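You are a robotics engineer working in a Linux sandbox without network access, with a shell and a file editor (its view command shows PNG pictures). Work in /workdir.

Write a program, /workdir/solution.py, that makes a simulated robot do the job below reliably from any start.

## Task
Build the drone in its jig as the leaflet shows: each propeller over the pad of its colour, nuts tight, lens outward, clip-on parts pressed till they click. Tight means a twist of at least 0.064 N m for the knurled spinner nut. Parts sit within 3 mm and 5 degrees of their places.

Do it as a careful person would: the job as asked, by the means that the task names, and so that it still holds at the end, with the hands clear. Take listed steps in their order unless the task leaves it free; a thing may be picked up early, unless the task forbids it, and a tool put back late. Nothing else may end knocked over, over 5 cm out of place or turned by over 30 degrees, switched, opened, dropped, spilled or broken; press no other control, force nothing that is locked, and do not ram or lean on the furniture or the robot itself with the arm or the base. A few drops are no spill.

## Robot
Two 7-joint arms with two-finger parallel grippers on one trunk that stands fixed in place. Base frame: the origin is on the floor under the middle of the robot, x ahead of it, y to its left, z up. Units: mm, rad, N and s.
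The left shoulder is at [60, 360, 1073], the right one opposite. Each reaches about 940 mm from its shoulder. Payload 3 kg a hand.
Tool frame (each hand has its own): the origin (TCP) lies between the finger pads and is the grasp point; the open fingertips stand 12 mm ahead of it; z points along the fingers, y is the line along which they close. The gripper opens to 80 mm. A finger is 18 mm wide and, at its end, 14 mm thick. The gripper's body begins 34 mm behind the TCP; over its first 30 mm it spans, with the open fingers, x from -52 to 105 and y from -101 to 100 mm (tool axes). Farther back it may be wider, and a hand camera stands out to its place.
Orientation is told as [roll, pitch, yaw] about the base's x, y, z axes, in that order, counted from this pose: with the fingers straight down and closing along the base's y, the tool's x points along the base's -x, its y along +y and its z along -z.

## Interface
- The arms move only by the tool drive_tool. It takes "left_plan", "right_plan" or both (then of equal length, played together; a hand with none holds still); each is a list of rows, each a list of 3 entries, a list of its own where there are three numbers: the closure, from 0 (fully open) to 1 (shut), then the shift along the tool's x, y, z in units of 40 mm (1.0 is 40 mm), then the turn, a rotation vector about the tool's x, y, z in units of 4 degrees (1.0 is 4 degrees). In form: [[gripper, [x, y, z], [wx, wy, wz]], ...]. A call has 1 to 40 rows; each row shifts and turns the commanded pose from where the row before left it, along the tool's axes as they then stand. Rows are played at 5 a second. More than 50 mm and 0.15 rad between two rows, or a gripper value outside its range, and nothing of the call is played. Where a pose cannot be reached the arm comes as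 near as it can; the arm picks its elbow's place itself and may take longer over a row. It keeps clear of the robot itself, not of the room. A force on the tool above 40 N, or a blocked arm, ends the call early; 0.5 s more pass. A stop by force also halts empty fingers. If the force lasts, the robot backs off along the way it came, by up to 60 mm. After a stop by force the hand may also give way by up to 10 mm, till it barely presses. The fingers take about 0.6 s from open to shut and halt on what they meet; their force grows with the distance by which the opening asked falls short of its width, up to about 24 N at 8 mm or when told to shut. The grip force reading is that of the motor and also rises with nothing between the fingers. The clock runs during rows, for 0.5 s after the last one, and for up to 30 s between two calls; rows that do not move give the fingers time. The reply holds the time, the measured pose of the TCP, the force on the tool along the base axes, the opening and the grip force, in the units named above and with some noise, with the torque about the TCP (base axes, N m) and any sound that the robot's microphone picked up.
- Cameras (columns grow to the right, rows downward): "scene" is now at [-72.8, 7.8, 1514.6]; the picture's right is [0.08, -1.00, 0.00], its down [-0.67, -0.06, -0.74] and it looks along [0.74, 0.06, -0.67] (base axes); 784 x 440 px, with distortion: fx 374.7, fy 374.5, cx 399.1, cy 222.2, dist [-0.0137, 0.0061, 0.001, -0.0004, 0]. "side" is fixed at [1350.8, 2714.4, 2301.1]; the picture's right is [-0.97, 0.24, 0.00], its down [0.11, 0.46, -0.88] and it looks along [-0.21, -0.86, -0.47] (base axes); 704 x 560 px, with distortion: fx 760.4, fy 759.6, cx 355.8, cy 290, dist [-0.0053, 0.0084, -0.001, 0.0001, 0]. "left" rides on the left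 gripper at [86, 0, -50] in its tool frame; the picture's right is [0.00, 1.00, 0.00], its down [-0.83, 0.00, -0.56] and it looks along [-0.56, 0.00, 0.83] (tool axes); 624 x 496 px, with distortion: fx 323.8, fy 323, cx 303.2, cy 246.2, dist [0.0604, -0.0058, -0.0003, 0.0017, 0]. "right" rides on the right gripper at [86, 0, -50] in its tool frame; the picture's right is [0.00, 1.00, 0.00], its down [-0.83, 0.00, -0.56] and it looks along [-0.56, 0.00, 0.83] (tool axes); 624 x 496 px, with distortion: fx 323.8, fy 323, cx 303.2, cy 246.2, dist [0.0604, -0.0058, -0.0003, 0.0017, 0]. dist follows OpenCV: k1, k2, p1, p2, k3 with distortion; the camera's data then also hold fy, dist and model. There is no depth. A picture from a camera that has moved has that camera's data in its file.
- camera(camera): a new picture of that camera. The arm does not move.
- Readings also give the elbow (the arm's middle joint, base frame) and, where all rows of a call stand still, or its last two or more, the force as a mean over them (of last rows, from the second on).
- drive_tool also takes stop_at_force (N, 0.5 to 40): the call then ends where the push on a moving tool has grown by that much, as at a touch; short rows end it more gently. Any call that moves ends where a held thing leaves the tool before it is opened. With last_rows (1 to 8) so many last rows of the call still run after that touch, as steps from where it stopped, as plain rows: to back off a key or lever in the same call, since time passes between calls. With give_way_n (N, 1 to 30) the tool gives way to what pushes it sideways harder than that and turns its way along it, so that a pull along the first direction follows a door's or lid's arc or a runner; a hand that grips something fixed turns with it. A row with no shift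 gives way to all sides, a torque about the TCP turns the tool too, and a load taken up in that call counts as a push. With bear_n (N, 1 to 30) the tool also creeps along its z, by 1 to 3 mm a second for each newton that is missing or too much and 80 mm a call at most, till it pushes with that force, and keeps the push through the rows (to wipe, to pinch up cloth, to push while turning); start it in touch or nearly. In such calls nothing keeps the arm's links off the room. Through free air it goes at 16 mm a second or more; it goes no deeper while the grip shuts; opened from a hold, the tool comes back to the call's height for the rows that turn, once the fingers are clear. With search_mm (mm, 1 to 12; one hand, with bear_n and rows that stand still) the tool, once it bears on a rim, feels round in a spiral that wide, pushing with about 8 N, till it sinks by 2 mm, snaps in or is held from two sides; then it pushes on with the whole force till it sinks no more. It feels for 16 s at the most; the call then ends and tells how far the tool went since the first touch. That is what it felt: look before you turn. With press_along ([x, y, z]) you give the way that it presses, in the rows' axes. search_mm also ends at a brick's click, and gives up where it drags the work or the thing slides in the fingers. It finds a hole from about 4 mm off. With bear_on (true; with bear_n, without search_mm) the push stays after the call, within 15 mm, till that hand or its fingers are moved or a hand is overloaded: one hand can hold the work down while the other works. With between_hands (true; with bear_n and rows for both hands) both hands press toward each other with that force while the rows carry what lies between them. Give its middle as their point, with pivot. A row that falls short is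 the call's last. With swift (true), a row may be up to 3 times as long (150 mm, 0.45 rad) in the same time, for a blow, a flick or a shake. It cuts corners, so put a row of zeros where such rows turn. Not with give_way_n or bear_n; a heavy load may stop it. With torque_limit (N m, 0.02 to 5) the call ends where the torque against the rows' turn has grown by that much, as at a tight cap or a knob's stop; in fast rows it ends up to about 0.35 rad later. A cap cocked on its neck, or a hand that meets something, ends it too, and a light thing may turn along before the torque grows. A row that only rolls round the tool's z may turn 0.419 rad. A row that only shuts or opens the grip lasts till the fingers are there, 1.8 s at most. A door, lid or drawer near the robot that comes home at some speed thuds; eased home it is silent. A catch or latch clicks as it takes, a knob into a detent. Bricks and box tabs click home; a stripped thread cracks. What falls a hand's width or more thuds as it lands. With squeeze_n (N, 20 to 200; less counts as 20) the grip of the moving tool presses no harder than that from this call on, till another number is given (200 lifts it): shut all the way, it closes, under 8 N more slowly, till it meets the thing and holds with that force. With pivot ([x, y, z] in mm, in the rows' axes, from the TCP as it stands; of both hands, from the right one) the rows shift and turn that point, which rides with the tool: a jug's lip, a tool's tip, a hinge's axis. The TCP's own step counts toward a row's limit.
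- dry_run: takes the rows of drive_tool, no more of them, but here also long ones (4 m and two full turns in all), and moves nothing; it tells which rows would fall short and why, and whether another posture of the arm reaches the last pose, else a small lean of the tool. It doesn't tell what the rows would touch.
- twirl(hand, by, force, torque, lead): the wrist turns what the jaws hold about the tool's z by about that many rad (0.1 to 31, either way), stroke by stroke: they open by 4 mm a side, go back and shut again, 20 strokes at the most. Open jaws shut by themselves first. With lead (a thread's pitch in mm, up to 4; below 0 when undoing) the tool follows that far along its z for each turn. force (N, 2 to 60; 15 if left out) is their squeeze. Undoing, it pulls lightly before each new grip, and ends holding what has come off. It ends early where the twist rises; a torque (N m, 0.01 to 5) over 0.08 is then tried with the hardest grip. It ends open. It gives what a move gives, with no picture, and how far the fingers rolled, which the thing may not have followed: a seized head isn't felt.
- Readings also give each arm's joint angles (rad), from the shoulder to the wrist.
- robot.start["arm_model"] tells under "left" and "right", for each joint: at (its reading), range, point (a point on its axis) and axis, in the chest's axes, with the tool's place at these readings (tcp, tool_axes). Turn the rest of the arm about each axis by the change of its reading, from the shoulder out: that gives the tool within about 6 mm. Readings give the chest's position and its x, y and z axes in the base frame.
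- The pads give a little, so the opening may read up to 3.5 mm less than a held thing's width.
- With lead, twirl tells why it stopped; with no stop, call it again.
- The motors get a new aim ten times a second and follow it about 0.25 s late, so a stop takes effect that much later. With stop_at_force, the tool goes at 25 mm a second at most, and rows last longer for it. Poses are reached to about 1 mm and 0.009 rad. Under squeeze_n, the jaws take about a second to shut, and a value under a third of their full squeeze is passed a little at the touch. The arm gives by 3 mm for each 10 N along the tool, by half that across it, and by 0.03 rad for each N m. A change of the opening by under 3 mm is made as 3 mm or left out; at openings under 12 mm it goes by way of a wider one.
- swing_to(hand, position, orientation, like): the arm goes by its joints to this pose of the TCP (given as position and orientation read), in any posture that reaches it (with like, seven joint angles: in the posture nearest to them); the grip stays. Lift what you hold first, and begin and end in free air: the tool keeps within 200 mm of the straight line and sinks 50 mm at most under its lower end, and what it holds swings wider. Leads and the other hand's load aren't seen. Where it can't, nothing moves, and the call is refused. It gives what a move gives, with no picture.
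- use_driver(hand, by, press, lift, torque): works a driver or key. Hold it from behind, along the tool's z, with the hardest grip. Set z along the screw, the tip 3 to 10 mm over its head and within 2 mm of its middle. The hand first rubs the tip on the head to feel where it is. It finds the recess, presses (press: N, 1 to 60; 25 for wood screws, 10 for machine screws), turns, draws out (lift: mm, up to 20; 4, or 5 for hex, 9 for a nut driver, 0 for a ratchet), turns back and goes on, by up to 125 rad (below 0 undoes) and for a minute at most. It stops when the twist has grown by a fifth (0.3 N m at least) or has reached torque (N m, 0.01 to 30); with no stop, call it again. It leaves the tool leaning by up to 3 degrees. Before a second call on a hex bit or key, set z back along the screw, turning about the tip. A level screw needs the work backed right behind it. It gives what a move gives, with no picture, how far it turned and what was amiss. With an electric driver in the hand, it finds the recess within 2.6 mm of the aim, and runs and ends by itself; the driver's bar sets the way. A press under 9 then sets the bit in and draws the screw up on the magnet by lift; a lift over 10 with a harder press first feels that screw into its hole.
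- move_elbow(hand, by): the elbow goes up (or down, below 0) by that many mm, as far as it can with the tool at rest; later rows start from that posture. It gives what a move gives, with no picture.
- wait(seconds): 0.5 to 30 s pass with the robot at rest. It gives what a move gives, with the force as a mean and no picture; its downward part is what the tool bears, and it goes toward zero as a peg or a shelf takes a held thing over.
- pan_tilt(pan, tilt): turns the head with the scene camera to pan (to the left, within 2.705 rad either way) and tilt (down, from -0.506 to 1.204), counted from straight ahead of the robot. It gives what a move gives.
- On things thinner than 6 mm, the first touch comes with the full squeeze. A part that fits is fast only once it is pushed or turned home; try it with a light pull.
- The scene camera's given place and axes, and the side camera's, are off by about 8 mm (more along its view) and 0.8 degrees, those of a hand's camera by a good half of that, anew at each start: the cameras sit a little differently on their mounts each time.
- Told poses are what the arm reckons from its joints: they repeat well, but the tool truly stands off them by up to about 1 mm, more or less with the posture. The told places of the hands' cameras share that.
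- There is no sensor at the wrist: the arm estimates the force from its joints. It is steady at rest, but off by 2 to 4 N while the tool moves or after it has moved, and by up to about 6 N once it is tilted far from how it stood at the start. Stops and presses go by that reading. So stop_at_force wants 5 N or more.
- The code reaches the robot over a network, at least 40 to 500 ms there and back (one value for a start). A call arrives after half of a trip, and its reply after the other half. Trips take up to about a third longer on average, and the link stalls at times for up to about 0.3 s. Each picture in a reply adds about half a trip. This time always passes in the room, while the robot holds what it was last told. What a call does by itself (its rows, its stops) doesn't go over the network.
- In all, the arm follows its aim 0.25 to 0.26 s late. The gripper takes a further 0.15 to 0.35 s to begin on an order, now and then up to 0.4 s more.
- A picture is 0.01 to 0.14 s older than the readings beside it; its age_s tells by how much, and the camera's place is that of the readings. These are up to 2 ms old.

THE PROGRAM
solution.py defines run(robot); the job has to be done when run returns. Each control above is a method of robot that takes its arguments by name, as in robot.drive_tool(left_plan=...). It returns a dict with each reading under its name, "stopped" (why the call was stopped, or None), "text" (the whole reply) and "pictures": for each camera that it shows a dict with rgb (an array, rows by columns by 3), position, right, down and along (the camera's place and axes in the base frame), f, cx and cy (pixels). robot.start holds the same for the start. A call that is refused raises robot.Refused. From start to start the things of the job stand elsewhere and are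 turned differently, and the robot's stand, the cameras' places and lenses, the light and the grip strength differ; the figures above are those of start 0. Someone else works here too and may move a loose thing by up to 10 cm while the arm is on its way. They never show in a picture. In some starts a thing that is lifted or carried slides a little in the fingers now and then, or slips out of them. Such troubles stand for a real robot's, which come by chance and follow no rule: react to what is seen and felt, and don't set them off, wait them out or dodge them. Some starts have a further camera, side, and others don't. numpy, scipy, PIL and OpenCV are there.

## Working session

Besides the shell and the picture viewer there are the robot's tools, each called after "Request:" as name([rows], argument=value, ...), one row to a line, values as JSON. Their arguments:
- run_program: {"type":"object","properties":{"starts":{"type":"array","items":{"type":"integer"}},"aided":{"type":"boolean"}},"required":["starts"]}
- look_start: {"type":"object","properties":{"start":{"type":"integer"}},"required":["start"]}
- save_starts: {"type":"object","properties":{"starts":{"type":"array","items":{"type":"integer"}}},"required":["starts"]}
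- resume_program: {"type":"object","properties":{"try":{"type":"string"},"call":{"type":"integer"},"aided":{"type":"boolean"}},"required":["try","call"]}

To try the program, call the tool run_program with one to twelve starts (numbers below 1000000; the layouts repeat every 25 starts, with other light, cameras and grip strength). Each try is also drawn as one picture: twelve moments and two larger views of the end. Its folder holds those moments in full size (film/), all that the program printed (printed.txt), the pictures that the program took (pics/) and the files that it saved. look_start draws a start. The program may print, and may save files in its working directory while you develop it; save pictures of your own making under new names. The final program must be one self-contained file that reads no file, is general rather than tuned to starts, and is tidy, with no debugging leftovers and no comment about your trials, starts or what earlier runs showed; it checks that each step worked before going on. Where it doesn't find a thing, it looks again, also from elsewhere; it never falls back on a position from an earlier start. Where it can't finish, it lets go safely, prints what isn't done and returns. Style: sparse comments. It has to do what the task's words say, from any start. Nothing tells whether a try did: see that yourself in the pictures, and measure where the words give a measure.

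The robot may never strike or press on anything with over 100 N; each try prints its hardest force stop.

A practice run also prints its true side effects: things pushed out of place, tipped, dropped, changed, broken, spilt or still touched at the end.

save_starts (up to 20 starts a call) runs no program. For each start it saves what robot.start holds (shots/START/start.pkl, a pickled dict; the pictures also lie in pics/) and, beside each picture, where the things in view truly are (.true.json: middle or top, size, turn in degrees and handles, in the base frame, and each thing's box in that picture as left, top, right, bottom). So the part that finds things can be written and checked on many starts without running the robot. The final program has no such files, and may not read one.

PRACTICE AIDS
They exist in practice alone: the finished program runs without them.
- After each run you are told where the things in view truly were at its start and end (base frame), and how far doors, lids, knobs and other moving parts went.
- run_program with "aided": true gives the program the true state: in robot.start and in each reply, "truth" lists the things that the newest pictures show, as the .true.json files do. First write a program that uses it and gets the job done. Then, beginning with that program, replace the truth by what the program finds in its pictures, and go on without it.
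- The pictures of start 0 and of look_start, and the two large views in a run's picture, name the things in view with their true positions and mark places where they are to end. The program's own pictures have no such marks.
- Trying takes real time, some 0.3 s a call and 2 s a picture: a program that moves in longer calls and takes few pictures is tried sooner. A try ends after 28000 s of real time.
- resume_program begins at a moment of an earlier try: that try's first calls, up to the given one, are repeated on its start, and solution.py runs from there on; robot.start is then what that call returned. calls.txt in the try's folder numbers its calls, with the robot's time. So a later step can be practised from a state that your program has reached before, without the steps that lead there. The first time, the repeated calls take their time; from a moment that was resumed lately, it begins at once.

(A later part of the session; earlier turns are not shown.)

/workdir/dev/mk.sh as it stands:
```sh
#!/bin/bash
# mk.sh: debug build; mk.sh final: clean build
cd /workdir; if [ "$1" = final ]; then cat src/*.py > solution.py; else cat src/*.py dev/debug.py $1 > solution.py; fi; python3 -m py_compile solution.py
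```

```bash
cd /workdir && cat src/f_bench.py
```

```text
# ---------------------------------------------------------------- the bench

MATS = [(-90, 265), (60, 265), (-90, -265), (60, -265)]
ELSEWHERE = [(-160, 0), (-160, 170), (-160, -170), (0, 130), (0, -130), (130, 0), (-160, 350), (-160, -350),
             (0, 380), (0, -380), (170, 300), (170, -300)]
SURE, LIKELY, FAINT = 0.4, 0.27, 0.17


def rests_of(part):
    """Of the turns in which a part looks the same, the one nearest to its place in the drone is taken."""
    return [turn(z=angle) for angle in span(part.period / 2, np.clip(300 / part.shape.radius, 5, 15))]


class Bench:
    """What is known to stand on the bench, and moves and looks that keep clear of it."""

    def __init__(self, robot):
        self.robot, self.arms = robot, [Arm(robot, "left"), Arm(robot, "right")]
        self.frame = self.leaflet = None
        self.loose, self.pins, self.clues = [], [], []
        self.built, self.clicked, self.unchecked = {}, set(), set()

    def bodies(self, *without):
        """All that stands on the bench, less the given things and steps."""
        return ([(FRAME, self.frame), (JIG, self.frame), (LEAFLET, self.leaflet)] + self.pins
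                + [(PARTS[step.kind].shape, self.frame @ pose) for step, pose in self.built.items() if step not in without]
                + [(thing.part.shape, thing.pose) for thing in self.loose if thing not in without])

    def relief(self, *without):
        return Relief(self.frame, self.bodies(*without))

    def other(self, arm):
        return self.arms[self.arms[0] is arm]

    def way(self, arm, goal):
        """Up, across and down, as low as clears everything."""
        relief, points = self.relief(), finger_points(0, arm.width)
        if arm.load:
            points = np.vstack([points, apply(inv(arm.load.hold), arm.load.thing.part.shape.points[::3])])
        for height in self.frame[2, 3] + np.arange(0, 320, 12):
            poses = arm.route(*(raised(pose, max(height - pose[2, 3], 0)) for pose in (arm.aim, goal)))
            hand = hand_points(poses, Posture(arm.sign, poses).joints)
            if min(relief.gap(placed(poses, points), 12).min(), relief.gap(hand, 20).min()) > 12:
                break
        return [poses[0], *poses, *np.linspace(poses[-1], goal, int(distance(poses[-1], goal) / 20) + 2)]

    def travel(self, arm, goal):
        arm.move(*self.way(arm, goal))

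    def park(self, arm):
        home = shift(610, 510 * arm.sign, 945) @ lean(30 * arm.sign, 0)
        if distance(arm.aim, home) > 20:
            self.travel(arm, home)
            arm.raise_elbow()

    def look_at(self, arm, point, reach, azimuths=ROUND[::2]):
        """A picture with the point in its middle, this far from the camera."""
        ahead = apply(arm.mount, reach * Z)
        poses = np.array([shift(*point) @ lean(azimuth, tilt) @ shift(*-ahead) for azimuth in azimuths for tilt in TILTS[:6]])
        rolling = abs(Posture(arm.sign, poses).roll - Posture(arm.sign, arm.aim[None]).roll)
        cost = effort(arm, self.relief(), poses, finger_points(0, arm.width + 20)) + 0.02 * rolling
        if cost.min() > STRAINED:
            return None
        self.travel(arm, poses[cost.argmin()])
        return arm.look()

    def find_jig(self):
        """Finds the frame and the leaflet from high up, looking round if need be."""
        views = []
        for arm in self.arms:
            view = arm.look()
            arm.mount = fit_fingers(view)
            views.append(view.remounted(arm.mount))
        frames = [find_frame(view) for view in views]
        for (x, y, azimuth), arm in itertools.product([(560, 160, 160), (420, 200, 180), (560, 300, 215)], self.arms):
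            if any(frame is not None for frame in frames):
                break
            arm.move(*arm.route(arm.aim, shift(x, y * arm.sign, 1090) @ lean(azimuth * arm.sign, 0)))
            views.append(arm.look())
            frames.append(find_frame(views[-1]))
        self.frame = next((levelled(frame) for frame in frames if frame is not None), None)
        if self.frame is None:
            raise Trouble("the frame is nowhere to be seen")
        self.leaflet = find_leaflet(views, self.frame)
        if self.leaflet is None:
            self.leaflet = shift(z=1e4)

    def get_bearings(self):
        """Learns how each camera sits on its hand from views of the frame."""
        self.find_jig()
        for arm in reversed(self.arms):
            self.park(self.other(arm))
            views = [self.look_at(arm, self.frame[:3, 3], 230, arm.sign * (middle + span(20, 10))) for middle in (180, 115, 50, -15)]
            views = [view for view in views if view]
            self.frame, _ = locate(views[:1], FRAME, [self.frame], [], grid(span(16, 2), span(16, 2), span(16, 4)),
                                   [3, 3, 5, 0.1, 0.1, 2], 1.6)
            arm.mount, frame, share = calibrate(views, arm.mount, self.frame)
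            if share < 0.4:
                raise Trouble(f"the {arm.side} camera's views of the frame do not agree")
            self.frame = levelled(frame)

    def missing(self):
        wanted = Counter(step.kind for step in STEPS if step not in self.built)
        wanted.subtract(thing.kind for thing in self.loose + [arm.load.thing for arm in self.arms if arm.load])
        return +wanted

    def look_down(self, point, reach=240, azimuths=ROUND[::2]):
        """A picture of the point by the hand on its side."""
        arm = self.arms[int(point[1] < self.frame[1, 3])]
        self.park(self.other(arm))
        return self.look_at(arm, point, reach, azimuths)

    def candidates(self, view, parts, on_top=False):
        """Such parts as the picture may show on the table and the mats, or on top of things too; best first."""
        bodies, found = [body for body in self.bodies() if body[0] not in PINS.values()], []
        places = apply(self.frame, grid(np.arange(TABLE_FRONT + 10, 300, 2), span(TABLE_SIDE + 60, 2), [MAT]))
        if on_top:
            relief = Relief(self.frame, [body for body in self.bodies(*self.loose) if body[0] is not LEAFLET])
            tops = np.c_[places[:, :2], relief.height(relief.cells(places))]
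            places = np.vstack([places, tops[abs(tops[:, 2] - self.frame[2, 3] - 8) < 32]])
        places = places[np.linalg.norm(places - view.camera[:3, 3], axis=1) < 330]
        for part in parts:
            found += [Thing(part, pose, score) for score, pose
                      in search(view, part.shape, rests_of(part), places + (part.pin or 0) * Z, bodies) if score > FAINT]
        eye, known = view.camera[:3, 3], self.known()
        found = [thing for thing in found if not any(
            other.kind == thing.kind and np.linalg.norm(np.cross(other.middle - eye, unit(thing.middle - eye))) < 7 for other in known)]
        return sorted(found, key=lambda thing: -thing.score)

    def known(self):
        return self.loose + [Thing(PARTS[step.kind], self.frame @ pose) for step, pose in self.built.items()]

    def is_news(self, thing, *others):
        return thing.kind in self.missing() and all(np.linalg.norm(thing.middle - other.middle) > 12 for other in [*self.known(), *others])

    def enlist(self, things, least):
        for thing in sorted(things, key=lambda thing: -thing.score):
            if thing.score > least and self.is_news(thing):
                self.loose.append(thing)

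    def take_stock(self):
        """Finds the parts that stand on the mats."""
        found = []
        for spot in MATS:
            view = self.look_down(apply(self.frame, (*spot, MAT)))
            found += self.candidates(view, [PARTS[kind] for kind in self.missing()]) if view else []
            self.enlist(found, SURE)
        self.enlist(found, LIKELY)
        self.pins = [(PINS[thing.part.pin], raised(thing.pose, -thing.part.pin)) for thing in self.loose if thing.part.pin is not None]

    def survey(self, kind):
        """Looks for the missing parts, upright or fallen, first at the clues and then all round."""
        clues, self.clues, checked, sighted = self.clues, [], [], []
        if not clues and any(thing.kind == kind for thing in self.loose):
            return
        spots = list(apply(self.frame, [(x, y, MAT) for x, y in MATS + ELSEWHERE]))
        if clues:
            spots.sort(key=lambda spot: np.linalg.norm(spot - clues[0]))
        for spot in [np.r_[clue[:2], spots[0][2]] for clue in clues] + spots:
            parts = [part for kind in self.missing() for part in [PARTS[kind], *FALLEN[kind]]]
            view = parts and self.look_down(spot)
            found = self.candidates(view, parts, True) if view else []
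            for thing in found[:4]:
                if thing.score > 0.8 * LIKELY and self.is_news(thing, *[other for other in checked if other.score > 0.85 * thing.score]):
                    checked.append(thing)
                    sighted.append(self.second_look(view, [other for other in found if np.linalg.norm(other.middle - thing.middle) < 20]))
                    self.enlist(sighted, SURE)
        self.enlist(sighted, LIKELY)

    def second_look(self, first, rivals):
        """A picture from another side tells which of the rivals for one place is right, and just how it lies."""
        middle, back = rivals[0].middle, first.camera[:3, 3] - rivals[0].middle
        second = self.look_down(middle, 170, [azimuth for azimuth in ROUND[::2] if unit(back) @ turn(z=azimuth)[:3, 0] < 0.1])
        views, bodies, tries = [first, second or first], self.bodies(), []
        for slant, play, step, blur in ((0, 1.5, 0.75, 0.9), (32, 4.5, 1.5, 1.6)):
            offsets = (span(14, step)[:, None, None] * back / back[2] + grid(span(play, step), span(play, step), [0])).reshape(-1, 3)
            for thing in rivals[:3]:
                about = shift(*thing.middle)
                poses = [about @ turn(*angles) @ inv(about) @ thing.pose for angles in grid(span(slant, 11), span(slant, 11), [0])]
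                pose, score = locate(views, thing.part.shape, poses, bodies, offsets, [2, 2, 2, 6, 6, 6], blur)
                tries.append(Thing(thing.part, pose, score - 0.002 * slant, True))
            best = max(tries, key=lambda thing: thing.score)
            if best.score > SURE:
                break
        best = as_it_lies(best)
        best.pose = raised(best.pose, max(self.frame[2, 3] + TABLE - best.part.shape.lowest(best.pose), 0))
        return best

    def follow(self, view, thing):
        """Brings a loose thing's pose up to date from a close picture, if it is still there."""
        poses = [thing.pose @ turn(z=angle) for angle in (span(8, 4) if thing.part.period else [0])]
        pose, score = locate([view], thing.part.shape, poses, self.bodies(thing), grid(span(7, 0.75), span(7, 0.75), [0]),
                             [2, 2, 0.7, 0.1, 0.1, 3])
        if score < max(FAINT, 0.5 * thing.score):
            self.forget(thing)
        else:
            thing.pose = pose

    def forget(self, thing):
        self.loose.remove(thing)
        self.clues.append(thing.middle)

    def in_plain_sight(self, view, thing):
        return (distance(view.camera, thing.pose) < 220
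                and view.outline(thing.part.shape, thing.pose, self.bodies(thing), 12)[2] > 0.85)

    def follow_frame(self, view, *held):
        """Brings the frame's pose up to date from it and its motors."""
        motors = [step for step in MOTORS if step in self.built]

        def scene(numbers):
            frame = nudge_about(self.frame, numbers)
            around = [(FRAME, frame), *held] + [(PARTS[step.kind].shape, frame @ pose) for step, pose in self.built.items()]
            return [(view, FRAME, frame, around[1:])] + [(view, PARTS["motor"].shape, frame @ step.seat, around) for step in motors]

        offsets = grid(span(6, 0.75), span(6, 0.75), [0])
        rough = offsets[sum(sweep(*sight, offsets, 2.0) for sight in scene(np.zeros(6))).argmax()]
        fits = [refine(scene, [2, 2, 0.7, 0.05, 0.05, 0.4], (6, 4, 3, 2), start) for start in (0, [*rough, 0, 0, 0])]
        numbers, share = max(fits, key=lambda fit: fit[1])
        if share < 0.3:
            raise Trouble("the frame does not show where it was")
        self.frame = levelled(nudge_about(self.frame, numbers))

    def follow_load(self, view, load):
        """Fits the held part, which may have slid down or swung about the pads, and returns its pose."""
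        shape, others, expected = load.thing.part.shape, self.bodies(), view.tool @ inv(load.gripped)
        pads = shift(*apply(view.tool, PAD_MIDDLE * Z)) @ turn(z=np.degrees(np.arctan2(view.tool[1, 0], view.tool[0, 0])))
        spins = "propeller" in load.thing.kind
        spread = np.array([1.5, 0.6, 1.5, 0.5, 2, 8 if spins else 1.5])

        def moved(numbers):
            return pads @ nudge(numbers) @ inv(pads) @ expected

        offsets, guesses = grid(span(5, 1), span(1, 1), np.arange(-9, 4)), []
        for swing, spin in itertools.product(span(16, 8), span(18, 6) if spins else [0]):
            numbers = np.c_[offsets, np.tile([0, swing, spin], (len(offsets), 1))]
            scores = sweep(view, shape, moved([0, 0, 0, 0, swing, spin]), others, offsets @ pads[:3, :3].T, 2.0, 100)
            scores *= 1 - 0.02 * np.linalg.norm(numbers / spread, axis=1)
            guesses.append((scores.max(), numbers[scores.argmax()]))
        fits = [refine(lambda numbers: [(view, shape, moved(numbers), others)], np.hypot(spread, start / 2), start=start)
                for start in (np.zeros(6), max(guesses, key=lambda pair: pair[0])[1])]
        numbers, share = max(fits, key=lambda fit: fit[1] - 0.03 * np.linalg.norm(fit[0] / spread))
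        if share > 0.3:
            load.hold = inv(moved(numbers)) @ view.tool
        return view.tool @ inv(load.hold)

    def rise(self, step):
        """How far a fitted part stands over its seat."""
        return (self.built[step] - step.seat)[2, 3]

    def gauge(self, view, step):
        """Brings a fitted part's pose up to date and tells whether it shows on its seat."""
        part, least = PARTS[step.kind], FAINT if step in self.built else LIKELY
        seated = self.frame @ step.seat @ turn(z=yaw_of(self.built.get(step, step.seat)))
        poses = [seated @ turn(z=angle) for angle in (span(90, 4) if step.spins and part.period else [0])]
        for play in (0, 1) if step.kind == "nut" else (1,):
            offsets = grid(span(play, 1), span(play, 1), np.arange(-1, step.entry + 1, 0.5))
            spread = [0.15 + 0.45 * play] * 2 + [3, 0.3, 0.3, 2]
            pose, score = locate([view], part.shape, poses, self.bodies(step), offsets, spread, 1.1)
            if score > least:
                self.built[step] = inv(self.frame) @ levelled(pose)
                return True
        return False

    def inspect(self, step, first=None):
        """Tells whether the step's part is on its seat, looking from other sides too before it is struck off."""
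        seat = (self.frame @ step.seat)[:3, 3]
        for view in filter(None, itertools.chain([first], (self.look_down(seat, 170, span(50, 10) + side) for side in (0, 120, 240)))):
            self.follow_frame(view)
            if self.gauge(view, step):
                break
        else:
            if self.built.pop(step, None) is not None:
                self.clues.append(seat)
        self.unchecked.discard(step)
        return step in self.built

    def confirm(self, arm, step):
        self.unchecked.add(step)
        if not self.inspect(step, arm.look()):
            raise Trouble(f"the {step.name} is not on its seat")
```

```bash
cd /workdir && cat src/g_job.py; cat dev/debug.py dev/t23.py dev/ex22.py dev/rl.py
```

```text
# ---------------------------------------------------------------- the job

SPARE_PLACES = [(-160, 0), (-175, -55), (-175, 55), (-200, 0), (-205, -85), (-205, 85), (-135, 0), (-205, -40), (-205, 40),
                (-170, -100), (-170, 100), (-145, -45), (-145, 45)]
ATTEMPTS, MOST_PUSH, SPARE_TURNS, MOST_TURNS = 6, 32, 1.8, 14
EASY, DETOUR, COST = 23, 10, attrgetter("cost")


class Job(Bench):
    def seat_targets(self, step):
        """The poses that the part may take on its seat, and a cost for each: blades are best set crosswise,
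        but not where they would overhang parts that are still to be fetched."""
        angles = np.array(ROUND if step.spins else [0])
        targets, costs = np.array([self.frame @ step.seat @ turn(z=angle) for angle in angles]), np.zeros(len(angles))
        if "propeller" in step.kind:
            askew, tips = abs(wrap(angles, 180)), placed(targets, np.array([(0, 60, 0), (0, -60, 0)]))
            costs += 0.02 * askew + 2 * (askew > 0)
            for thing in self.loose:
                costs += 0.15 * np.maximum(105 - np.linalg.norm(tips[..., :2] - thing.pose[:2, 3], axis=2).min(1), 0)
        return targets, costs - costs.min()

    def spare_targets(self, thing):
        """Poses on the bare table in front of the jig, and a cost for each. A fallen part that can't be tipped
        back at once is laid down with its top toward the robot."""
        shape, ways = thing.part.shape, [(turn(z=angle), 0) for angle in ROUND[::2]]
        if thing.part.rest is not None:
            ways = ([(way @ tipping, cost) for tipping, cost in thing.part.tippings() for way, _ in ways]
                    + [(way, 60 + 0.4 * (180 - abs(yaw_of(way)))) for way, _ in ways])
            ways = [(shift(*-apply(way, shape.middle)) @ way, cost) for way, cost in ways]
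        relief, targets, costs = self.relief(thing), [], []
        for margin, place in itertools.product((20, 8), SPARE_PLACES):
            for way, cost in ways if len(targets) < 4 * len(ways) else []:
                pose = shift(*place, TABLE - shape.lowest(way)) @ way
                points = apply(pose, shape.points[::4])
                if points[:, 0].min() > TABLE_FRONT + 10 and relief.gap(apply(self.frame, points), margin) > -1:
                    targets.append(self.frame @ pose)
                    costs.append(cost + 20 - margin + 0.05 * np.linalg.norm(np.subtract(place, SPARE_PLACES[0])))
        if not targets:
            raise Trouble("there is no room on the table")
        return np.array(targets), np.array(costs)

    def plan_aside(self, thing, *without):
        return plan_carry(self.arms, thing, thing.part.grips + thing.part.rough_grips(), self.relief(thing, *without),
                          *self.spare_targets(thing), not thing.part.period)

    def plan_way(self, step, things, *without):
        """The cost of getting one of the things to the step's seat, the first carry, and whether that ends there:
        where no hand suits both ends, the part goes by way of the table."""
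        def to_seat(thing, *gone):
            return plan_carry(self.arms, thing, thing.part.grips, self.relief(thing, *gone), *self.seat_targets(step), step.spins)

        upright = things[0].part.rest is None
        direct = min((to_seat(thing, *without) for thing in things), key=COST) if upright else Carry(np.inf)
        if direct.cost > EASY:
            aside = min((self.plan_aside(thing, *without) for thing in things), key=COST)
            if aside.arm:
                onward = to_seat(Thing(aside.thing.part, aside.target), aside.thing, *without) if upright else Carry(0)
                if max(aside.cost, onward.cost) + DETOUR < direct.cost:
                    return max(aside.cost, onward.cost) + DETOUR, aside, False
        return direct.cost, direct, True

    def plan_fetch(self, step, things):
        """The first carry and whether it ends on the seat; it may be that of a neighbour that is in the way."""
        cost, carry, direct = self.plan_way(step, things)
        for other in self.loose:
            if cost > EASY and other not in things and distance(other.pose, (carry.thing or things[0]).pose) < 130:
                aside = self.plan_aside(other)
                detour = max(aside.cost, self.plan_way(step, things, other)[0]) + DETOUR
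                if detour < cost - 30 * things[0].stray:
                    cost, carry, direct = detour, aside, False
        return carry, direct

    def fetch(self, step):
        """Takes the step's part, a stray one first, and returns the arm that holds it."""
        for _ in range(8):
            self.survey(step.kind)
            things = [thing for thing in self.loose if thing.kind == step.kind]
            groups = [[thing] for thing in things if thing.stray] + [[thing for thing in things if not thing.stray]]
            plans = (self.plan_fetch(step, group) for group in groups if group)
            carry, direct = next((plan for plan in plans if plan[0].arm), (None, False))
            if not carry:
                for thing in things:
                    self.forget(thing)
                break
            self.take(carry)
            if direct:
                return carry.arm
            self.set_aside(carry.arm)
        raise Trouble(f"the {step.kind} is out of reach" if things else f"no {step.kind} is to be seen")

    def take(self, carry):
        arm, thing, planned = carry.arm, carry.thing, carry.thing.pose
        clear = thing.part.shape.highest(planned) + 27 - (planned @ carry.grasp)[2, 3]
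        self.park(self.other(arm))
        arm.grip(carry.grip.opening)
        self.travel(arm, raised(thing.pose @ carry.grasp, clear))
        for _ in range(3):
            view, before = arm.look(), thing.pose
            for other in list(self.loose):
                if other is thing or self.in_plain_sight(view, other):
                    self.follow(view, other)
            if thing not in self.loose or distance(thing.pose, planned) > 12:
                raise Trouble(f"the {thing.kind} is not where it was")
            arm.move(raised(thing.pose @ carry.grasp, clear))
            if distance(thing.pose, before) < 3:
                break
        arm.push(thing.pose @ carry.grasp, 8, stop_at_force=14)
        if distance(arm.pose, thing.pose @ carry.grasp) > 6:
            self.forget(thing)
            raise Trouble(f"the fingers met something at the {thing.kind}")
        if arm.lag > 2:
            arm.relax()
        arm.grip(0)
        if not -4 < arm.width - carry.grip.width < (2.5 if carry.grip.tilts is TILTS else 6):
            self.forget(thing)
            raise Trouble(f"the fingers shut to {arm.width:.0f} mm on the {thing.kind}")
        self.loose.remove(thing)
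        arm.load = carry
        arm.move(raised(arm.aim, 22), step=12)

    def lower(self, arm, goal):
        """Straight down to the goal in short steps; tells whether nothing held the tool up."""
        drop = arm.aim[2, 3] - goal[2, 3]
        for height in np.linspace(drop, 0, int(drop / 8) + 2)[1:]:
            if not arm.push(raised(goal, height), 4) or arm.lag > 3.5:
                arm.relax()
                return False
        return True

    def let_go(self, arm):
        load, arm.load = arm.load, None
        arm.grip(load.grip.opening)
        arm.move(raised(arm.aim, load.thing.part.shape.highest(arm.aim @ inv(load.hold)) + 27 - arm.aim[2, 3]), step=15)

    def set_aside(self, arm):
        load = arm.load
        targets, costs = self.spare_targets(load.thing)
        fingers = finger_points(load.grip.width, load.grip.opening)
        target = targets[(np.minimum(effort(arm, self.relief(), targets @ load.hold, fingers), 1e3) + costs).argmin()]
        self.travel(arm, raised(target @ load.hold, 16))
        self.follow_load(arm.look(), load)
        arm.move(raised(target @ load.hold, 7), step=10)
        self.lower(arm, raised(target @ load.hold, -1))
        arm.relax()
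        self.let_go(arm)
        if load.thing.part.rest is None:
            self.loose.append(Thing(load.thing.part, target, load.thing.score))
            self.follow(arm.look(), self.loose[-1])
        else:
            self.clues.append(apply(target, load.thing.part.shape.middle))

    def sight_load(self, arm):
        """Looks at the held part and the frame together and returns the part's pose in the frame's axes."""
        view = arm.look()
        if not arm.holds:
            raise Trouble(f"the {arm.load.thing.kind} has slipped out")
        pose = self.follow_load(view, arm.load)
        self.follow_frame(view, (arm.load.thing.part.shape, pose))
        return inv(self.frame) @ pose

    def line_up(self, arm, step):
        """Brings the held part over its seat and returns the pose that it is to take there."""
        load, fingers = arm.load, finger_points(arm.load.grip.width, arm.load.grip.opening)
        for _ in range(4):
            targets, costs = self.seat_targets(step)
            costs = costs + effort(arm, self.relief(), targets @ load.hold, fingers)
            costs += 0.05 * abs(wrap([yaw_of(target) - yaw_of(load.target) for target in targets]))
            if np.isinf(costs.min()):
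                raise Trouble(f"the {step.kind} sits badly in the fingers")
            load.target = targets[costs.argmin()]
            seat = inv(self.frame) @ load.target
            self.travel(arm, raised(load.target @ load.hold, step.entry + 12))
            pose = self.sight_load(arm)
            if np.linalg.norm((pose - seat)[:2, 3]) < 3 and np.linalg.norm(turn_between(pose, seat)) < 4:
                break
        return seat

    def fit(self, step):
        """Carries the part to its seat, lowers it on its guides and clicks it home if it clips on."""
        arm, part = self.fetch(step), PARTS[step.kind]
        for miss in [(0, 0), (0, 0), (1.5, 0), (-1.5, 0), (0, 1.5), (0, -1.5)]:
            seat = self.line_up(arm, step)
            goal, clicks = shift(*miss) @ self.frame @ seat @ arm.load.hold, arm.clicks
            self.unchecked.add(step)
            arm.move(raised(goal, step.entry + 4), step=10)
            self.lower(arm, raised(goal, max(part.proud - 4, 0.3)))
            if arm.clicks > clicks or (arm.pose - goal)[2, 3] < part.proud or (self.sight_load(arm) - seat)[2, 3] < part.proud:
                break
            arm.move(raised(goal, step.entry + 12), step=12)
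        else:
            raise Trouble(f"the {step.name} does not go on")
        if part.clicks:
            self.press(arm, step, clicks)
        self.built[step] = seat
        self.let_go(arm)
        self.confirm(arm, step)

    def press(self, arm, step, clicks):
        """Pushes down harder and harder till there are more clicks than this, giving way to the side."""
        helper = self.other(arm) if step.kind == "antenna" else None
        if helper:
            self.hold_down(helper)
        start, idle = arm.pose[2, 3], arm.read("ft_force")
        for _ in range(20):
            force = arm.read("ft_force") - idle
            if arm.clicks > clicks or force[2] > MOST_PUSH or start - arm.pose[2, 3] > PARTS[step.kind].proud + 2.5:
                break
            if not arm.push(shift(*0.15 * force[:2], -2) @ arm.aim):
                break
        arm.relax()
        if arm.clicks > clicks:
            self.clicked.add(step)
        if helper:
            helper.relax()
            helper.grip(helper.width + 13)
            helper.move(raised(helper.aim, 26), step=15)
            self.park(helper)

    def hold_down(self, arm):
        """This arm grips a near nut, so that the frame can't tip under the other's push on its tail."""
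        grip, ways = PARTS["nut"].grips[0], []
        for step in NUTS[2:]:
            poses = np.array([self.frame @ step.seat @ turn(z=azimuth) @ pinch(grip.floors[0] + 1, tilt)
                              for azimuth in ROUND[::2] for tilt in span(30, 10)])
            costs = effort(arm, self.relief(step), poses, finger_points(grip.width, grip.opening))
            free = costs < STRAINED
            ways += zip(costs[free] - 0.3 * separation(arm, poses[free], self.other(arm)), poses[free])
        arm.grip(grip.opening)
        for _, pose in sorted(ways, key=lambda way: way[0])[:20]:
            if arm.can_follow([*self.way(arm, raised(pose, 26)), pose]):
                break
        else:
            raise Trouble("there is no room to hold the frame down")
        self.travel(arm, raised(pose, 26))
        arm.move(pose, step=10)
        arm.grip(0)
        arm.push(raised(arm.aim, -2))

    def press_home(self, step):
        """Shut fingertips finish what the grip could not."""
        top = self.frame @ self.built[step] @ shift(z=PARTS[step.kind].shape.highest(np.eye(4)))
        poses = np.array([top @ lean(azimuth, tilt) @ shift(8 * (tilt > 0), 0, -FINGERTIP)
                          for azimuth in ROUND for tilt in TILTS])
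        costs = np.array([effort(arm, self.relief(step), poses, finger_points(0, 0)) for arm in self.arms])
        side, best = np.unravel_index((costs + 0.6 * np.tile(TILTS, len(ROUND))).argmin(), costs.shape)
        if costs[side, best] > STRAINED:
            raise Trouble(f"there is no room to press on the {step.name}")
        arm = self.arms[side]
        self.park(self.other(arm))
        arm.grip(0)
        self.travel(arm, raised(poses[best], 12))
        arm.push(poses[best])
        self.press(arm, step, arm.clicks)
        arm.move(raised(arm.aim, 20), step=15)
        arm.grip(50)
        self.confirm(arm, step)

    def align(self, step):
        """Turns a propeller's blades crosswise, as the leaflet draws them."""
        for _ in range(4):
            askew = wrap(yaw_of(self.built[step]), 180)
            if abs(askew) < 3.2:
                return
            for angle in (-askew, 180 * np.sign(askew) - askew):
                arm, poses = plan_sweep(self.arms, self.relief(step), self.frame @ self.built[step], angle)
                if arm:
                    break
            else:
                return
            self.park(self.other(arm))
            arm.grip(0)
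            self.travel(arm, raised(poses[0], 24))
            arm.move(poses[0], step=10)
            arm.drive(arm.rows(poses[1:-2], 6) + arm.rows(poses[-2:], 1.5), stop_at_force=12)
            arm.move(poses[-3], raised(poses[-3], 40), step=15)
            arm.grip(60)
            self.confirm(arm, step)

    def tighten(self, step):
        """Turns the nut stroke by stroke till the pictures show that a whole further turn sinks it no more."""
        propeller, grip = PROPELLERS[NUTS.index(step)], PARTS["nut"].grips[0]
        self.install(step)
        self.align(propeller)
        arm, tilt, azimuths = plan_strokes(self.arms, self.relief(step), self.frame @ step.seat, grip)
        stroke, blades = azimuths[0] - azimuths[-1], yaw_of(self.built[propeller])

        def at(azimuth, rise):
            return self.frame @ step.seat @ turn(z=azimuth) @ pinch(grip.floors[0] + max(rise, 0), tilt)
< truncated lines 291-344 >
....load and not arm.holds:
                self.clues += [arm.pose[:3, 3], arm.load.thing.pose[:3, 3]]
                arm.load = None
            if not arm.load and arm.closure == 1:
                arm.grip(arm.width + 12)
            if arm.pose[2, 3] < self.frame[2, 3] + 100:
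                arm.move(raised(arm.aim, 45), step=15)
        for arm in self.arms:
            if arm.load:
                self.park(self.other(arm))
                self.set_aside(arm)

    def persist(self, action, *arguments):
        for attempt in range(ATTEMPTS):
            try:
                if attempt and self.frame is not None:
                    self.recover()
                return action(*arguments)
            except Exception as trouble:
                print(f"{trouble}.")
        raise Trouble("no try helped")


def run(robot):
    job = Job(robot)
    to_do = [(job.install, step) for step in STEPS]
    after_nuts = STEPS.index(NUTS[-1]) + 1
    to_do[after_nuts:after_nuts] = [(job.tighten, step) for step in NUTS]
    try:
        job.persist(job.get_bearings)
        job.persist(job.take_stock)
        while to_do:
            job.persist(*to_do[0])
            to_do.pop(0)
        print("The drone is built.")
    except Trouble:
        print("Not done:", ", ".join(f"{action.__name__} {step.name}" for action, step in to_do))
    with contextlib.suppress(Trouble):
        if job.frame is not None:
            job.persist(job.recover)
            for arm in job.arms:
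                job.persist(job.park, arm)


# ================================================================ development only
import sys, pickle, time, base64, zlib, traceback, os
np.set_printoptions(precision=2, suppress=True, linewidth=200)
LOG = dict(looks=[], states=[]); COUNT = [0]; JOB = [None]; CLOCK = [0]
RESUME = None
STOP_AFTER = None
_print = print
OUT = sys.stdout if 'M0' in globals() else open('log.txt', 'w')
def say(*a): _print(f'[{COUNT[0]:4d} {CLOCK[0]:6.0f}]', *a, flush=True, file=OUT)
def print(*a):
    say('PRINT', *a)
    if OUT is not sys.stdout: _print(f'[{COUNT[0]}]', *a)
def six(a, b): return np.r_[(inv(a) @ b)[:3, 3], turn_between(a, b)]
def wsix(a, b): return np.r_[(b - a)[:3, 3], a[:3, :3] @ turn_between(a, b)]
def code(part):
    if part.rest is None: return part.kind
    tip = tilt_of(part.rest); return (part.kind, round(float(tip)), round(float(yaw_of(turn(y=-tip) @ part.rest))))
def decode(c): return PARTS[c] if isinstance(c, str) else PARTS[c[0]].fallen(*c[1:])
def state(job):
    def carry(c): return c and dict(kind=code(c.thing.part), pose=c.thing.pose, grip=vars(c.grip), grasp=c.grasp, gripped=c.gripped, hold=c.hold, target=c.target)
    return dict(frame=job.frame, leaflet=job.leaflet, loose=[(code(t.part), t.pose, t.score, t.stray) for t in job.loose], pins=[(7.8 * (s is not PINS[0]), p) for s, p in job.pins],
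                built={s.name: p for s, p in job.built.items()}, clicked=[s.name for s in job.clicked],
                arms=[dict(mount=a.mount, closure=a.closure, aim=a.aim, load=carry(a.load)) for a in job.arms])
def restore(job, s):
    named = {st.name: st for st in STEPS}
    job.frame, job.leaflet, job.pins = s['frame'], s['leaflet'], [(PINS[p[0]], p[1]) if isinstance(p, tuple) else (PINS[0], p) for p in s['pins']]
    job.loose = [Thing(decode(t[0]), *t[1:]) for t in s['loose']]; job.built = {named[k]: p for k, p in s['built'].items()}; job.clicked = {named[k] for k in s['clicked']}
    for a, d in zip(job.arms, s['arms']):
        a.mount, a.closure, a.aim = d['mount'], d['closure'], d['aim']
        c = d['load']
        if c: t = Thing(decode(c['kind']), c['pose']); a.load = Carry(0, a, t, Grip(**c['grip']), c['grasp'], c.get('gripped', c['hold']), c['hold'], c['target'])
class Proxy:
    def __init__(s, robot): s.r = robot; s.start = robot.start; s.Refused = robot.Refused
    def __getattr__(s, name):
        def call(**k):
            COUNT[0] += 1
            r = getattr(s.r, name)(**k); CLOCK[0] = r.get('clock', CLOCK[0])
            if r.get('stopped') or r.get('heard'): say('    !', name, r.get('stopped'), r.get('heard'))
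            if name == 'camera':
                p = r['pictures'][k['camera']]; LOG['last'] = {a: b for a, b in p.items() if a != 'rgb'}
            elif name != 'dry_run': LOG['call'] = COUNT[0]
            return r
        return call
def wrap_method(cls, name, after=None, before=None):
    f = getattr(cls, name)
    def g(self, *a, **k):
        pre = before(self, *a, **k) if before else None
        r = f(self, *a, **k)
        if after: after(self, pre, r, *a, **k)
        return r
    g.__name__ = name; setattr(cls, name, g)
LAST = {}
_refine, _locate = refine, locate
def refine(*a, **k):
    r = _refine(*a, **k); LAST['refine'] = r; LAST['shares'] = LAST.get('shares', [])[-1:] + [round(r[1], 2)]; return r
def locate(*a, **k):
    r = _locate(*a, **k); LAST['locate'] = r; return r
def posture(arm, T):
    p = Posture(arm.sign, T[None]); return f"az{np.degrees(np.arctan2(T[1, 0], T[0, 0])):.0f} t{180 - tilt_of(T):.0f} W{p.stretch[0]:.0f} b{p.bend[0]:.0f} r{p.roll[0]:.0f} s{p.twist[0]:.0f}"
def on_look(arm, pre, v):
    LOG['looks'].append(dict(call=COUNT[0], joints=arm.read('joint angles'), side=arm.side, tool=v.tool, width=arm.width, pic=LOG['last'], state=state(JOB[0]), why=traceback.extract_stack()[-3].name))
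wrap_method(Arm, 'look', on_look)
wrap_method(Job, 'follow', lambda j, pre, r, v, t: (distance(v.tool, pre) < 75 or t not in j.loose or distance(pre, t.pose) > 3) and say('  follow', t.kind, pre[:3, 3], wsix(pre, LAST['locate'][0]), round(LAST['locate'][1], 2), '' if t in j.loose else 'GONE'), lambda j, v, t: t.pose)
wrap_method(Job, 'follow_frame', lambda j, pre, r, *a: say('  frame', j.frame[:3, 3], round(yaw_of(j.frame), 2), LAST['shares'][-2:]))
wrap_method(Job, 'follow_load', lambda j, pre, r, *a: say('  load', wsix(a[0].tool @ inv(a[1].gripped), r), LAST['shares']))
wrap_method(Job, 'sight_load', lambda j, pre, r, a: say('  sight', wsix(inv(j.frame) @ a.load.target, r), 'F', a.read('ft_force'), 'w', a.width))
wrap_method(Job, 'gauge', lambda j, pre, r, v, s: say('  gauge', s.name, wsix(s.seat, j.built[s]) if r else 'NOT SEEN', round(LAST['locate'][1], 2)))
wrap_method(Job, 'lower', lambda j, pre, r, a, g: say('  lower', r, 'off', (a.pose - g)[:3, 3], 'F', a.read('ft_force')))
wrap_method(Job, 'take', lambda j, pre, r, c: say('  took w', c.arm.width, 'grip', c.arm.read('grasp_force')), lambda j, c: say(' take', code(c.thing.part), c.arm.side, f'cost {c.cost:.1f} w{c.grip.width}', c.thing.pose[:3, 3], posture(c.arm, c.thing.pose @ c.grasp), '->', posture(c.arm, c.target @ c.hold)))
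wrap_method(Job, 'take_stock', lambda j, pre, r: say('  stock', [(t.kind, round(float(t.score), 2)) for t in j.loose], 'missing', dict(j.missing())))
wrap_method(Job, 'candidates', lambda j, pre, r, v, parts, *a: any(p.rest is not None for p in parts) and say('  cands', [(code(t.part), round(float(t.score), 2), *t.middle[:2].round().tolist()) for t in r[:5]]))
wrap_method(Job, "second_look", lambda j, pre, r, v, rivals: say("  second", code(r.part), round(float(r.score), 2), (inv(j.frame) @ r.pose)[:3, 3], "yaw", round(yaw_of(r.pose)), "tilt", round(tilt_of(r.pose), 1)))
wrap_method(Job, 'set_aside', lambda j, pre, r, a: say('  set aside', posture(a, a.aim)))
wrap_method(Job, 'hold_down', lambda j, pre, r, a: say('  hold_down', a.side, posture(a, a.pose), 'sep', separation(a, a.pose[None], j.other(a)), 'w', a.width, 'lag', round(a.lag, 1), a.read('ft_force')))
wrap_method(Job, 'press_home', None, lambda j, s: say(' PRESS_HOME', s.name))
_sweep = plan_sweep
def plan_sweep(arms, relief, p, angle):
    r = _sweep(arms, relief, p, angle); say('  sweep', round(angle, 1), r[0] and (r[0].side, r[1][0][:3, 3], posture(r[0], r[1][0]), r[1][-1][:3, 3])); return r
wrap_method(Job, 'recover', None, lambda j: say(' RECOVER', [(a.side, a.pose[:3, 3], a.width, a.read('joint angles')) for a in j.arms]))
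wrap_method(Job, 'get_bearings', lambda j, pre, r: say(' bearings', j.frame[:3, 3], [six(TOLD_CAMERA, a.mount) for a in j.arms], j.leaflet[:3, 3]))
wrap_method(Arm, 'raise_elbow', lambda a, pre, r: abs(pre[2]) > 0.6 and say('  ELBOW', a.side, pre, a.read('joint angles')), lambda a: a.read('joint angles'))
PRESS = []
wrap_method(Arm, 'push', lambda a, pre, r, *b, **k: PRESS.append(f"{a.pose[2, 3]:.1f}/{a.read('ft_force')[2]:.0f}"))
wrap_method(Job, 'press', lambda j, pre, r, a, s, c: say('  press', s in j.clicked, ' '.join(PRESS)), lambda j, *a: PRESS.clear())
_strokes = plan_strokes
def plan_strokes(*a):
    r = _strokes(*a); say('  strokes', r[0].side, r[1], wrap(r[2][0]), r[2][0] - r[2][-1], len(r[2]) - 1); return r
SKIP = [None]
_persist = Job.persist
def persist(j, action, *a):
    if a and isinstance(a[0], Step):
        name = f'{action.__name__} {a[0].name}'
        if SKIP[0] and name != SKIP[0]: return
        SKIP[0] = None
        if name == STOP_AFTER: raise SystemExit
        say('==', name, f'real {time.time() - LOG["t0"]:.0f} cpu {time.process_time():.0f}')
        LOG['states'].append(dict(call=LOG.get('call'), step=name, state=state(j)))
        pickle.dump(LOG, open('log.pkl', 'wb'))
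    def traced(*a):
        try: return action(*a)
        except Exception as e:
            if not isinstance(e, Trouble): say('CRASH', traceback.format_exc()[-900:])
            raise
    return _persist(j, traced, *a)
Job.persist = persist
wrap_method(Job, '__init__', lambda j, *a: JOB.__setitem__(0, j))
_run = run
def run(robot):
    LOG['t0'] = time.time()
    if RESUME:
        s = pickle.loads(zlib.decompress(base64.b64decode(RESUME)))
        Job.get_bearings = lambda j: restore(j, s['state'])
        Job.take_stock = lambda j: None
        SKIP[0] = s['step']; COUNT[0] = s['call']
    try: _run(Proxy(robot))
    except SystemExit: pass
    except Exception: print(traceback.format_exc()[-1500:])
    finally:
        say('end', f'real {time.time() - LOG["t0"]:.0f} cpu {time.process_time():.0f}'); pickle.dump(LOG, open('log.pkl', 'wb'))
exec(open('/workdir/dev/rl.py').read())
def show(j,step,things):
    t=time.time(); c,d=j.plan_fetch(step,things)
    if not c.arm: print('  none',round(time.time()-t)); return
    def po(T): return f"az{np.degrees(np.arctan2(T[1,0],T[0,0])):.0f} t{180-tilt_of(T):.0f}{'+' if T[2,0]>0 else '-'}"
    R=c.target@(c.thing.part.rest if c.thing.part.rest is not None else np.eye(4))
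    print('  ',c.thing.kind,c.arm.side,f'cost {c.cost:.0f} w{c.grip.width:.0f} back',c.grip.backs,po(c.thing.pose@c.grasp),'->',po(c.target@c.hold),'ends tip',round(tilt_of(R)),d,f'{time.time()-t:.0f}s')
for run,call,step in (('021_start19',97,STEPS[3]),('021_start17',234,PROPELLERS[0])):
    L=looks(run); l=[l for l in L if l['call']==call][0]; j=job_of(l['state']); v=view_of(run,l)
    t=time.time(); found=j.candidates(v,[p for k in j.missing() for p in [PARTS[k],*FALLEN[k]]],True); print(run,[(f.kind,f.part.rest is not None and round(tilt_of(f.part.rest)),round(f.score,2),f.middle.round()) for f in found[:4]],time.time()-t)
    second=view_of(run,[l for l in L if l['call']==(103 if '19' in run else 426)][0]); j.look_down=lambda *a:second
    th=j.second_look(v,[f for f in found if np.linalg.norm(f.middle-found[0].middle)<20]); print(th.score,th.pose[:3,3],tilt_of(th.pose),th.part.rest is not None and tilt_of(th.part.rest))
    j.loose.append(th); show(j,step,[th])

# practice drops: the fingers open in mid-carry
import random
DROP = dict(armed=False)
_move = Arm.move
def move(arm, *poses, **k):
    if DROP['armed'] and arm.load and len(poses) > 4:
        DROP['armed'] = False
        rows = arm.rows(poses); n = RNG.randint(1, max(min(11, len(rows) - 5), 1))
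        opened = 1 - (arm.width + 8) / 80
        arm.drive(rows[:n] + [[opened, *r[1:]] for r in rows[n:n + 3]])
        arm.aim = arm.pose; arm.grip(0)
        say('  DROPPED', code(arm.load.thing.part), 'row', n, 'of', len(rows), (inv(JOB[0].frame) @ arm.pose)[:3, 3])
        raise Trouble('practice drop')
    return _move(arm, *poses, **k)
Arm.move = move
RNG = random.Random()
def _run(robot):
    RNG.seed(int(sum(robot.start['left_position']) * 10) + int(robot.start['pictures']['left']['rgb'].sum()))
    job = Job(robot)
    job.persist(job.get_bearings); job.persist(job.take_stock)
    for step in TODO:
        DROP['armed'] = RNG.random() < CHANCE[step.kind.split()[-1]]
        try: job.persist(job.install, step)
        except Trouble:
            say('FAILED', step.name)
            with contextlib.suppress(Trouble): job.recover()
        except Exception:
            say('CRASH', traceback.format_exc()[-1200:])
            with contextlib.suppress(Trouble): job.recover()
    for arm in job.arms: job.park(arm)
ATTEMPTS = 4
CHANCE = dict(board=1, camera=1, canopy=1, battery=1, motor=1, propeller=1, nut=1, antenna=1, puck=1)
TODO = [STEPS[2], STEPS[4], MOTORS[2], MOTORS[3], PROPELLERS[2], NUTS[2], STEPS[-2]]
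exec(open('/workdir/dev/lib.py').read())
import os
class FakeArm: pass
def runlog(run):
    L=pickle.load(open(f'/workdir/runs/{run}/log.pkl','rb'))
    fs=sorted((f for f in os.listdir(f'/workdir/runs/{run}/pics') if f.endswith('.png') and not f.startswith('000_')),key=lambda f:int(f.split('_')[0]))
    # keep camera-call pictures only
    L['files']=fs
    return L
def view_of(run,look,L=None):
    for f in look.get('files',[]): pass
    rgb=cv2.imread(f"/workdir/runs/{run}/pics/{look['file']}")[:,:,::-1]
    a=look['state']['arms'][look['side']=='right']
    return View(dict(look['pic'],rgb=rgb),look['tool'],look['width'],a['mount'])
def looks(run):
    L=runlog(run); fs=L['files']
    pos={}
    for f in fs:
        j=json.load(open(f'/workdir/runs/{run}/pics/{f[:-4]}.json')); pos[f]=np.array(j['position'])
    k=0
    for l in L['looks']:
        while not (l['side'] in fs[k] and np.abs(pos[fs[k]]-np.array(l['pic']['position'])).max()<.11): k+=1
        l['file']=fs[k]; k+=1
    return L['looks']
class R0:
    start={f'{s}_{k}':v for s in('left','right') for k,v in dict(position=[0,0,0],orientation=[0,0,0],grip_width=80).items()}
def decode(c): return PARTS[c] if isinstance(c, str) else FALLEN[c[0]][c[1]] if len(c) == 2 else PARTS[c[0]].fallen(*c[1:])
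def job_of(s):
    job=Job(R0); named={st.name:st for st in STEPS}
    job.frame,job.leaflet,job.pins=s['frame'],s['leaflet'],[(PINS[p[0]], p[1]) if isinstance(p, tuple) else (PINS[0], p) for p in s['pins']]
    job.loose=[Thing(decode(t[0]),*t[1:]) for t in s['loose']]; job.built={named[k]:p for k,p in s['built'].items()}; job.clicked={named[k] for k in s['clicked']}
    for a,d in zip(job.arms,s['arms']):
        a.mount,a.closure,a.aim=d['mount'],d['closure'],d['aim']; c=d['load']
        if c: t=Thing(decode(c['kind']),c['pose']); a.load=Carry(0,a,t,Grip(**c['grip']) if isinstance(c['grip'],dict) else t.part.grips[c['grip']],c['grasp'], c.get('gripped', c['hold']), c['hold'],c['target'])
    return job
```

```bash
cd /workdir && sed -n 278,350p src/g_job.py
```

```text
            arm.grip(60)
            self.confirm(arm, step)

    def tighten(self, step):
        """Turns the nut stroke by stroke till the pictures show that a whole further turn sinks it no more."""
        propeller, grip = PROPELLERS[NUTS.index(step)], PARTS["nut"].grips[0]
        self.install(step)
        self.align(propeller)
        arm, tilt, azimuths = plan_strokes(self.arms, self.relief(step), self.frame @ step.seat, grip)
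        stroke, blades = azimuths[0] - azimuths[-1], yaw_of(self.built[propeller])

        def at(azimuth, rise):
            return self.frame @ step.seat @ turn(z=azimuth) @ pinch(grip.floors[0] + max(rise, 0), tilt)

        def read_rise():
            view = arm.look()
            self.follow_frame(view)
            if not self.gauge(view, step):
                self.unchecked.add(step)
                raise Trouble(f"the {step.name} does not show")
            if self.rise(step) > 1 and self.gauge(view, propeller) and abs(wrap(yaw_of(self.built[propeller]) - blades, 180)) > 2.5:
                raise Trouble(f"the {propeller.name} has turned")
            return self.rise(step)

        self.park(self.other(arm))
        arm.grip(grip.opening)
        self.travel(arm, raised(at(azimuths[0], PARTS["nut"].proud), 24))
        arm.move(at(azimuths[0], read_rise()), step=8)
        rise, turned = read_rise(), 0
        needed = 360 * (max(rise, 0) / NUT_LEAD + SPARE_TURNS)
        while True:
            before = rise
            for _ in range(int(np.ceil(400 / stroke))):
                press = 0.7 * (turned < 360 and rise > 3)
                heights = rise - press - NUT_LEAD * (azimuths[0] - azimuths) / 360
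                rows = arm.rows([at(azimuths[0], rise)]) + arm.jaw_row(0)
                rows += arm.rows([*map(at, azimuths[1:], heights[1:]), at(azimuths[-1], heights[-1])])
                rise, turned = rise - NUT_LEAD * stroke / 360, turned + stroke
                rows += arm.jaw_row(grip.opening) + arm.rows([at(azimuth, rise) for azimuth in azimuths[-2::-1]])
                if not arm.drive(rows):
                    raise Trouble(f"turning the {step.name} was stopped: {arm.reply['stopped']}")
                arm.aim = arm.pose
            rise = read_rise()
            if turned > needed and rise < 1.2 and before - rise < 0.35:
                break
            if turned > 360 * MOST_TURNS:
                raise Trouble(f"the {step.name} does not go down")
        arm.move(raised(arm.aim, 30), step=15)

    def install(self, step):
        if step in self.unchecked:
            self.inspect(step)
        if step not in self.built:
            self.fit(step)
        clips = PARTS[step.kind].clicks
        for _ in range(2):
            if step.kind == "nut" or (step in self.clicked and self.rise(step) < 1.5 if clips else self.rise(step) < 2.5):
                return
            self.press_home(step)
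        if self.rise(step) > (1 if clips and step not in self.clicked else 2.5):
            raise Trouble(f"the {step.name} does not go home")

    def recover(self):
        """Frees both hands; a part that is still held is set down on the table."""
        for arm in self.arms:
            arm.aim = arm.pose
            if arm.load and not arm.holds:
                self.clues += [arm.pose[:3, 3], arm.load.thing.pose[:3, 3]]
                arm.load = None
            if not arm.load and arm.closure == 1:
                arm.grip(arm.width + 12)
            if arm.pose[2, 3] < self.frame[2, 3] + 100:
                arm.move(raised(arm.aim, 45), step=15)
```

```bash
cd /workdir && export OMP_NUM_THREADS=1 && dev/mk.sh && (time timeout 500 python3 dev/mock.py 3 2>&1 | grep -v '^\[.*\]   \(frame\|load\|follow\|lower\|sight\|took\)' | tail -40)
```

```text
[ 104    149]   second canopy 0.61 [ 110.53 -192.05  -36.52] yaw -4 tilt 0.0
[ 104    149]  take canopy right cost 19.9 w5.8 [ 880.4  -129.83  745.53] az36 t27 W697 b30 r-215 s19 -> az40 t27 W647 b20 r-198 s12
[ 110    157] PRINT the fingers shut to 45 mm on the canopy.
[ 110    157]  RECOVER [('left', array([610.06, 509.63, 944.95]), 80.0, array([0., 0., 0., 0., 0., 0., 0.])), ('right', array([ 879.03, -132.19,  793.91]), 44.800227481483574, array([0., 0., 0., 0., 0., 0., 0.]))]
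[ 114    162]   cands [('canopy', 0.6, 881.0, -130.0), (('canopy', 156, 0), 0.32, 882.0, -128.0), (('canopy', 90, 0), 0.26, 797.0, -6.0), (('canopy', 90, 0), 0.24, 899.0, -249.0), (('canopy', 90, 0), 0.23, 878.0, -125.0)]
[ 114    162]   second canopy 0.61 [ 110.7  -192.26  -36.72] yaw -4 tilt 0.0
[ 114    162]  take canopy right cost 19.9 w5.8 [ 880.58 -130.04  745.33] az36 t27 W697 b30 r-215 s19 -> az40 t27 W647 b20 r-198 s12
[ 120    170] PRINT the fingers shut to 45 mm on the canopy.
[ 120    170]  RECOVER [('left', array([610.06, 509.63, 944.95]), 80.0, array([0., 0., 0., 0., 0., 0., 0.])), ('right', array([ 878.79, -131.71,  793.88]), 44.784619969650564, array([0., 0., 0., 0., 0., 0., 0.]))]
[ 124    175]   cands [('canopy', 0.58, 881.0, -130.0), (('canopy', 156, 0), 0.33, 882.0, -131.0), (('canopy', 90, 0), 0.26, 797.0, -6.0), (('canopy', 90, 0), 0.24, 899.0, -249.0), (('canopy', 90, 0), 0.2, 884.0, -131.0)]
[ 124    175]   second canopy 0.6 [ 110.71 -192.13  -36.65] yaw -4 tilt 0.0
[ 124    175]  take canopy right cost 19.9 w5.8 [ 880.58 -129.92  745.39] az36 t27 W697 b30 r-215 s19 -> az40 t27 W647 b20 r-198 s12
[ 130    182] PRINT the fingers shut to 47 mm on the canopy.
[ 130    182]  RECOVER [('left', array([610.06, 509.63, 944.95]), 80.0, array([0., 0., 0., 0., 0., 0., 0.])), ('right', array([ 878.8 , -132.28,  793.4 ]), 46.84582091508709, array([0., 0., 0., 0., 0., 0., 0.]))]
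[ 134    188]   cands [('canopy', 0.58, 881.0, -130.0), (('canopy', 156, 0), 0.33, 882.0, -131.0), (('canopy', 90, 0), 0.25, 798.0, -7.0), (('canopy', 90, 0), 0.25, 899.0, -249.0), (('canopy', 90, 0), 0.24, 878.0, -126.0)]
[ 134    188]   second canopy 0.6 [ 110.76 -192.14  -36.63] yaw -4 tilt 0.0
[ 134    188]  take canopy right cost 19.9 w5.8 [ 880.63 -129.93  745.42] az36 t27 W697 b30 r-215 s19 -> az40 t27 W647 b20 r-198 s12
[ 140    195] PRINT the fingers shut to 45 mm on the canopy.
[ 140    195] PRINT Not done: install canopy, install battery, install far left motor, install far right motor, install near right motor, install near left motor, install far left propeller, install far right propeller, install near right propeller, install near left propeller, install far left nut, install far right nut, install near right nut, install near left nut, tighten far left nut, tighten far right nut, tighten near right nut, tighten near left nut, install antenna, install puck
[ 140    195]  RECOVER [('left', array([610.06, 509.63, 944.95]), 80.0, array([0., 0., 0., 0., 0., 0., 0.])), ('right', array([ 878.85, -132.17,  793.53]), 44.795354805809964, array([0., 0., 0., 0., 0., 0., 0.]))]
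[ 143    203] end real 118 cpu 117
motor 0 None False None
orange propeller 0 None False None
motor 0 None False None
teal propeller 0 None False None
motor 0 None False None
teal propeller 0 None False None
motor 0 None False None
orange propeller 0 None False None
power board 0 power board False None
flight board 0 flight board False None
nut 0 None False None
nut 0 None False None
nut 0 None False None
nut 0 None False None
nose camera 0 nose camera True None
canopy 0 None False None
battery 0 None False None
antenna 0 None False None
puck 0 None False None
real	1m59.244s
user	1m55.594s
sys	0m1.537s
```

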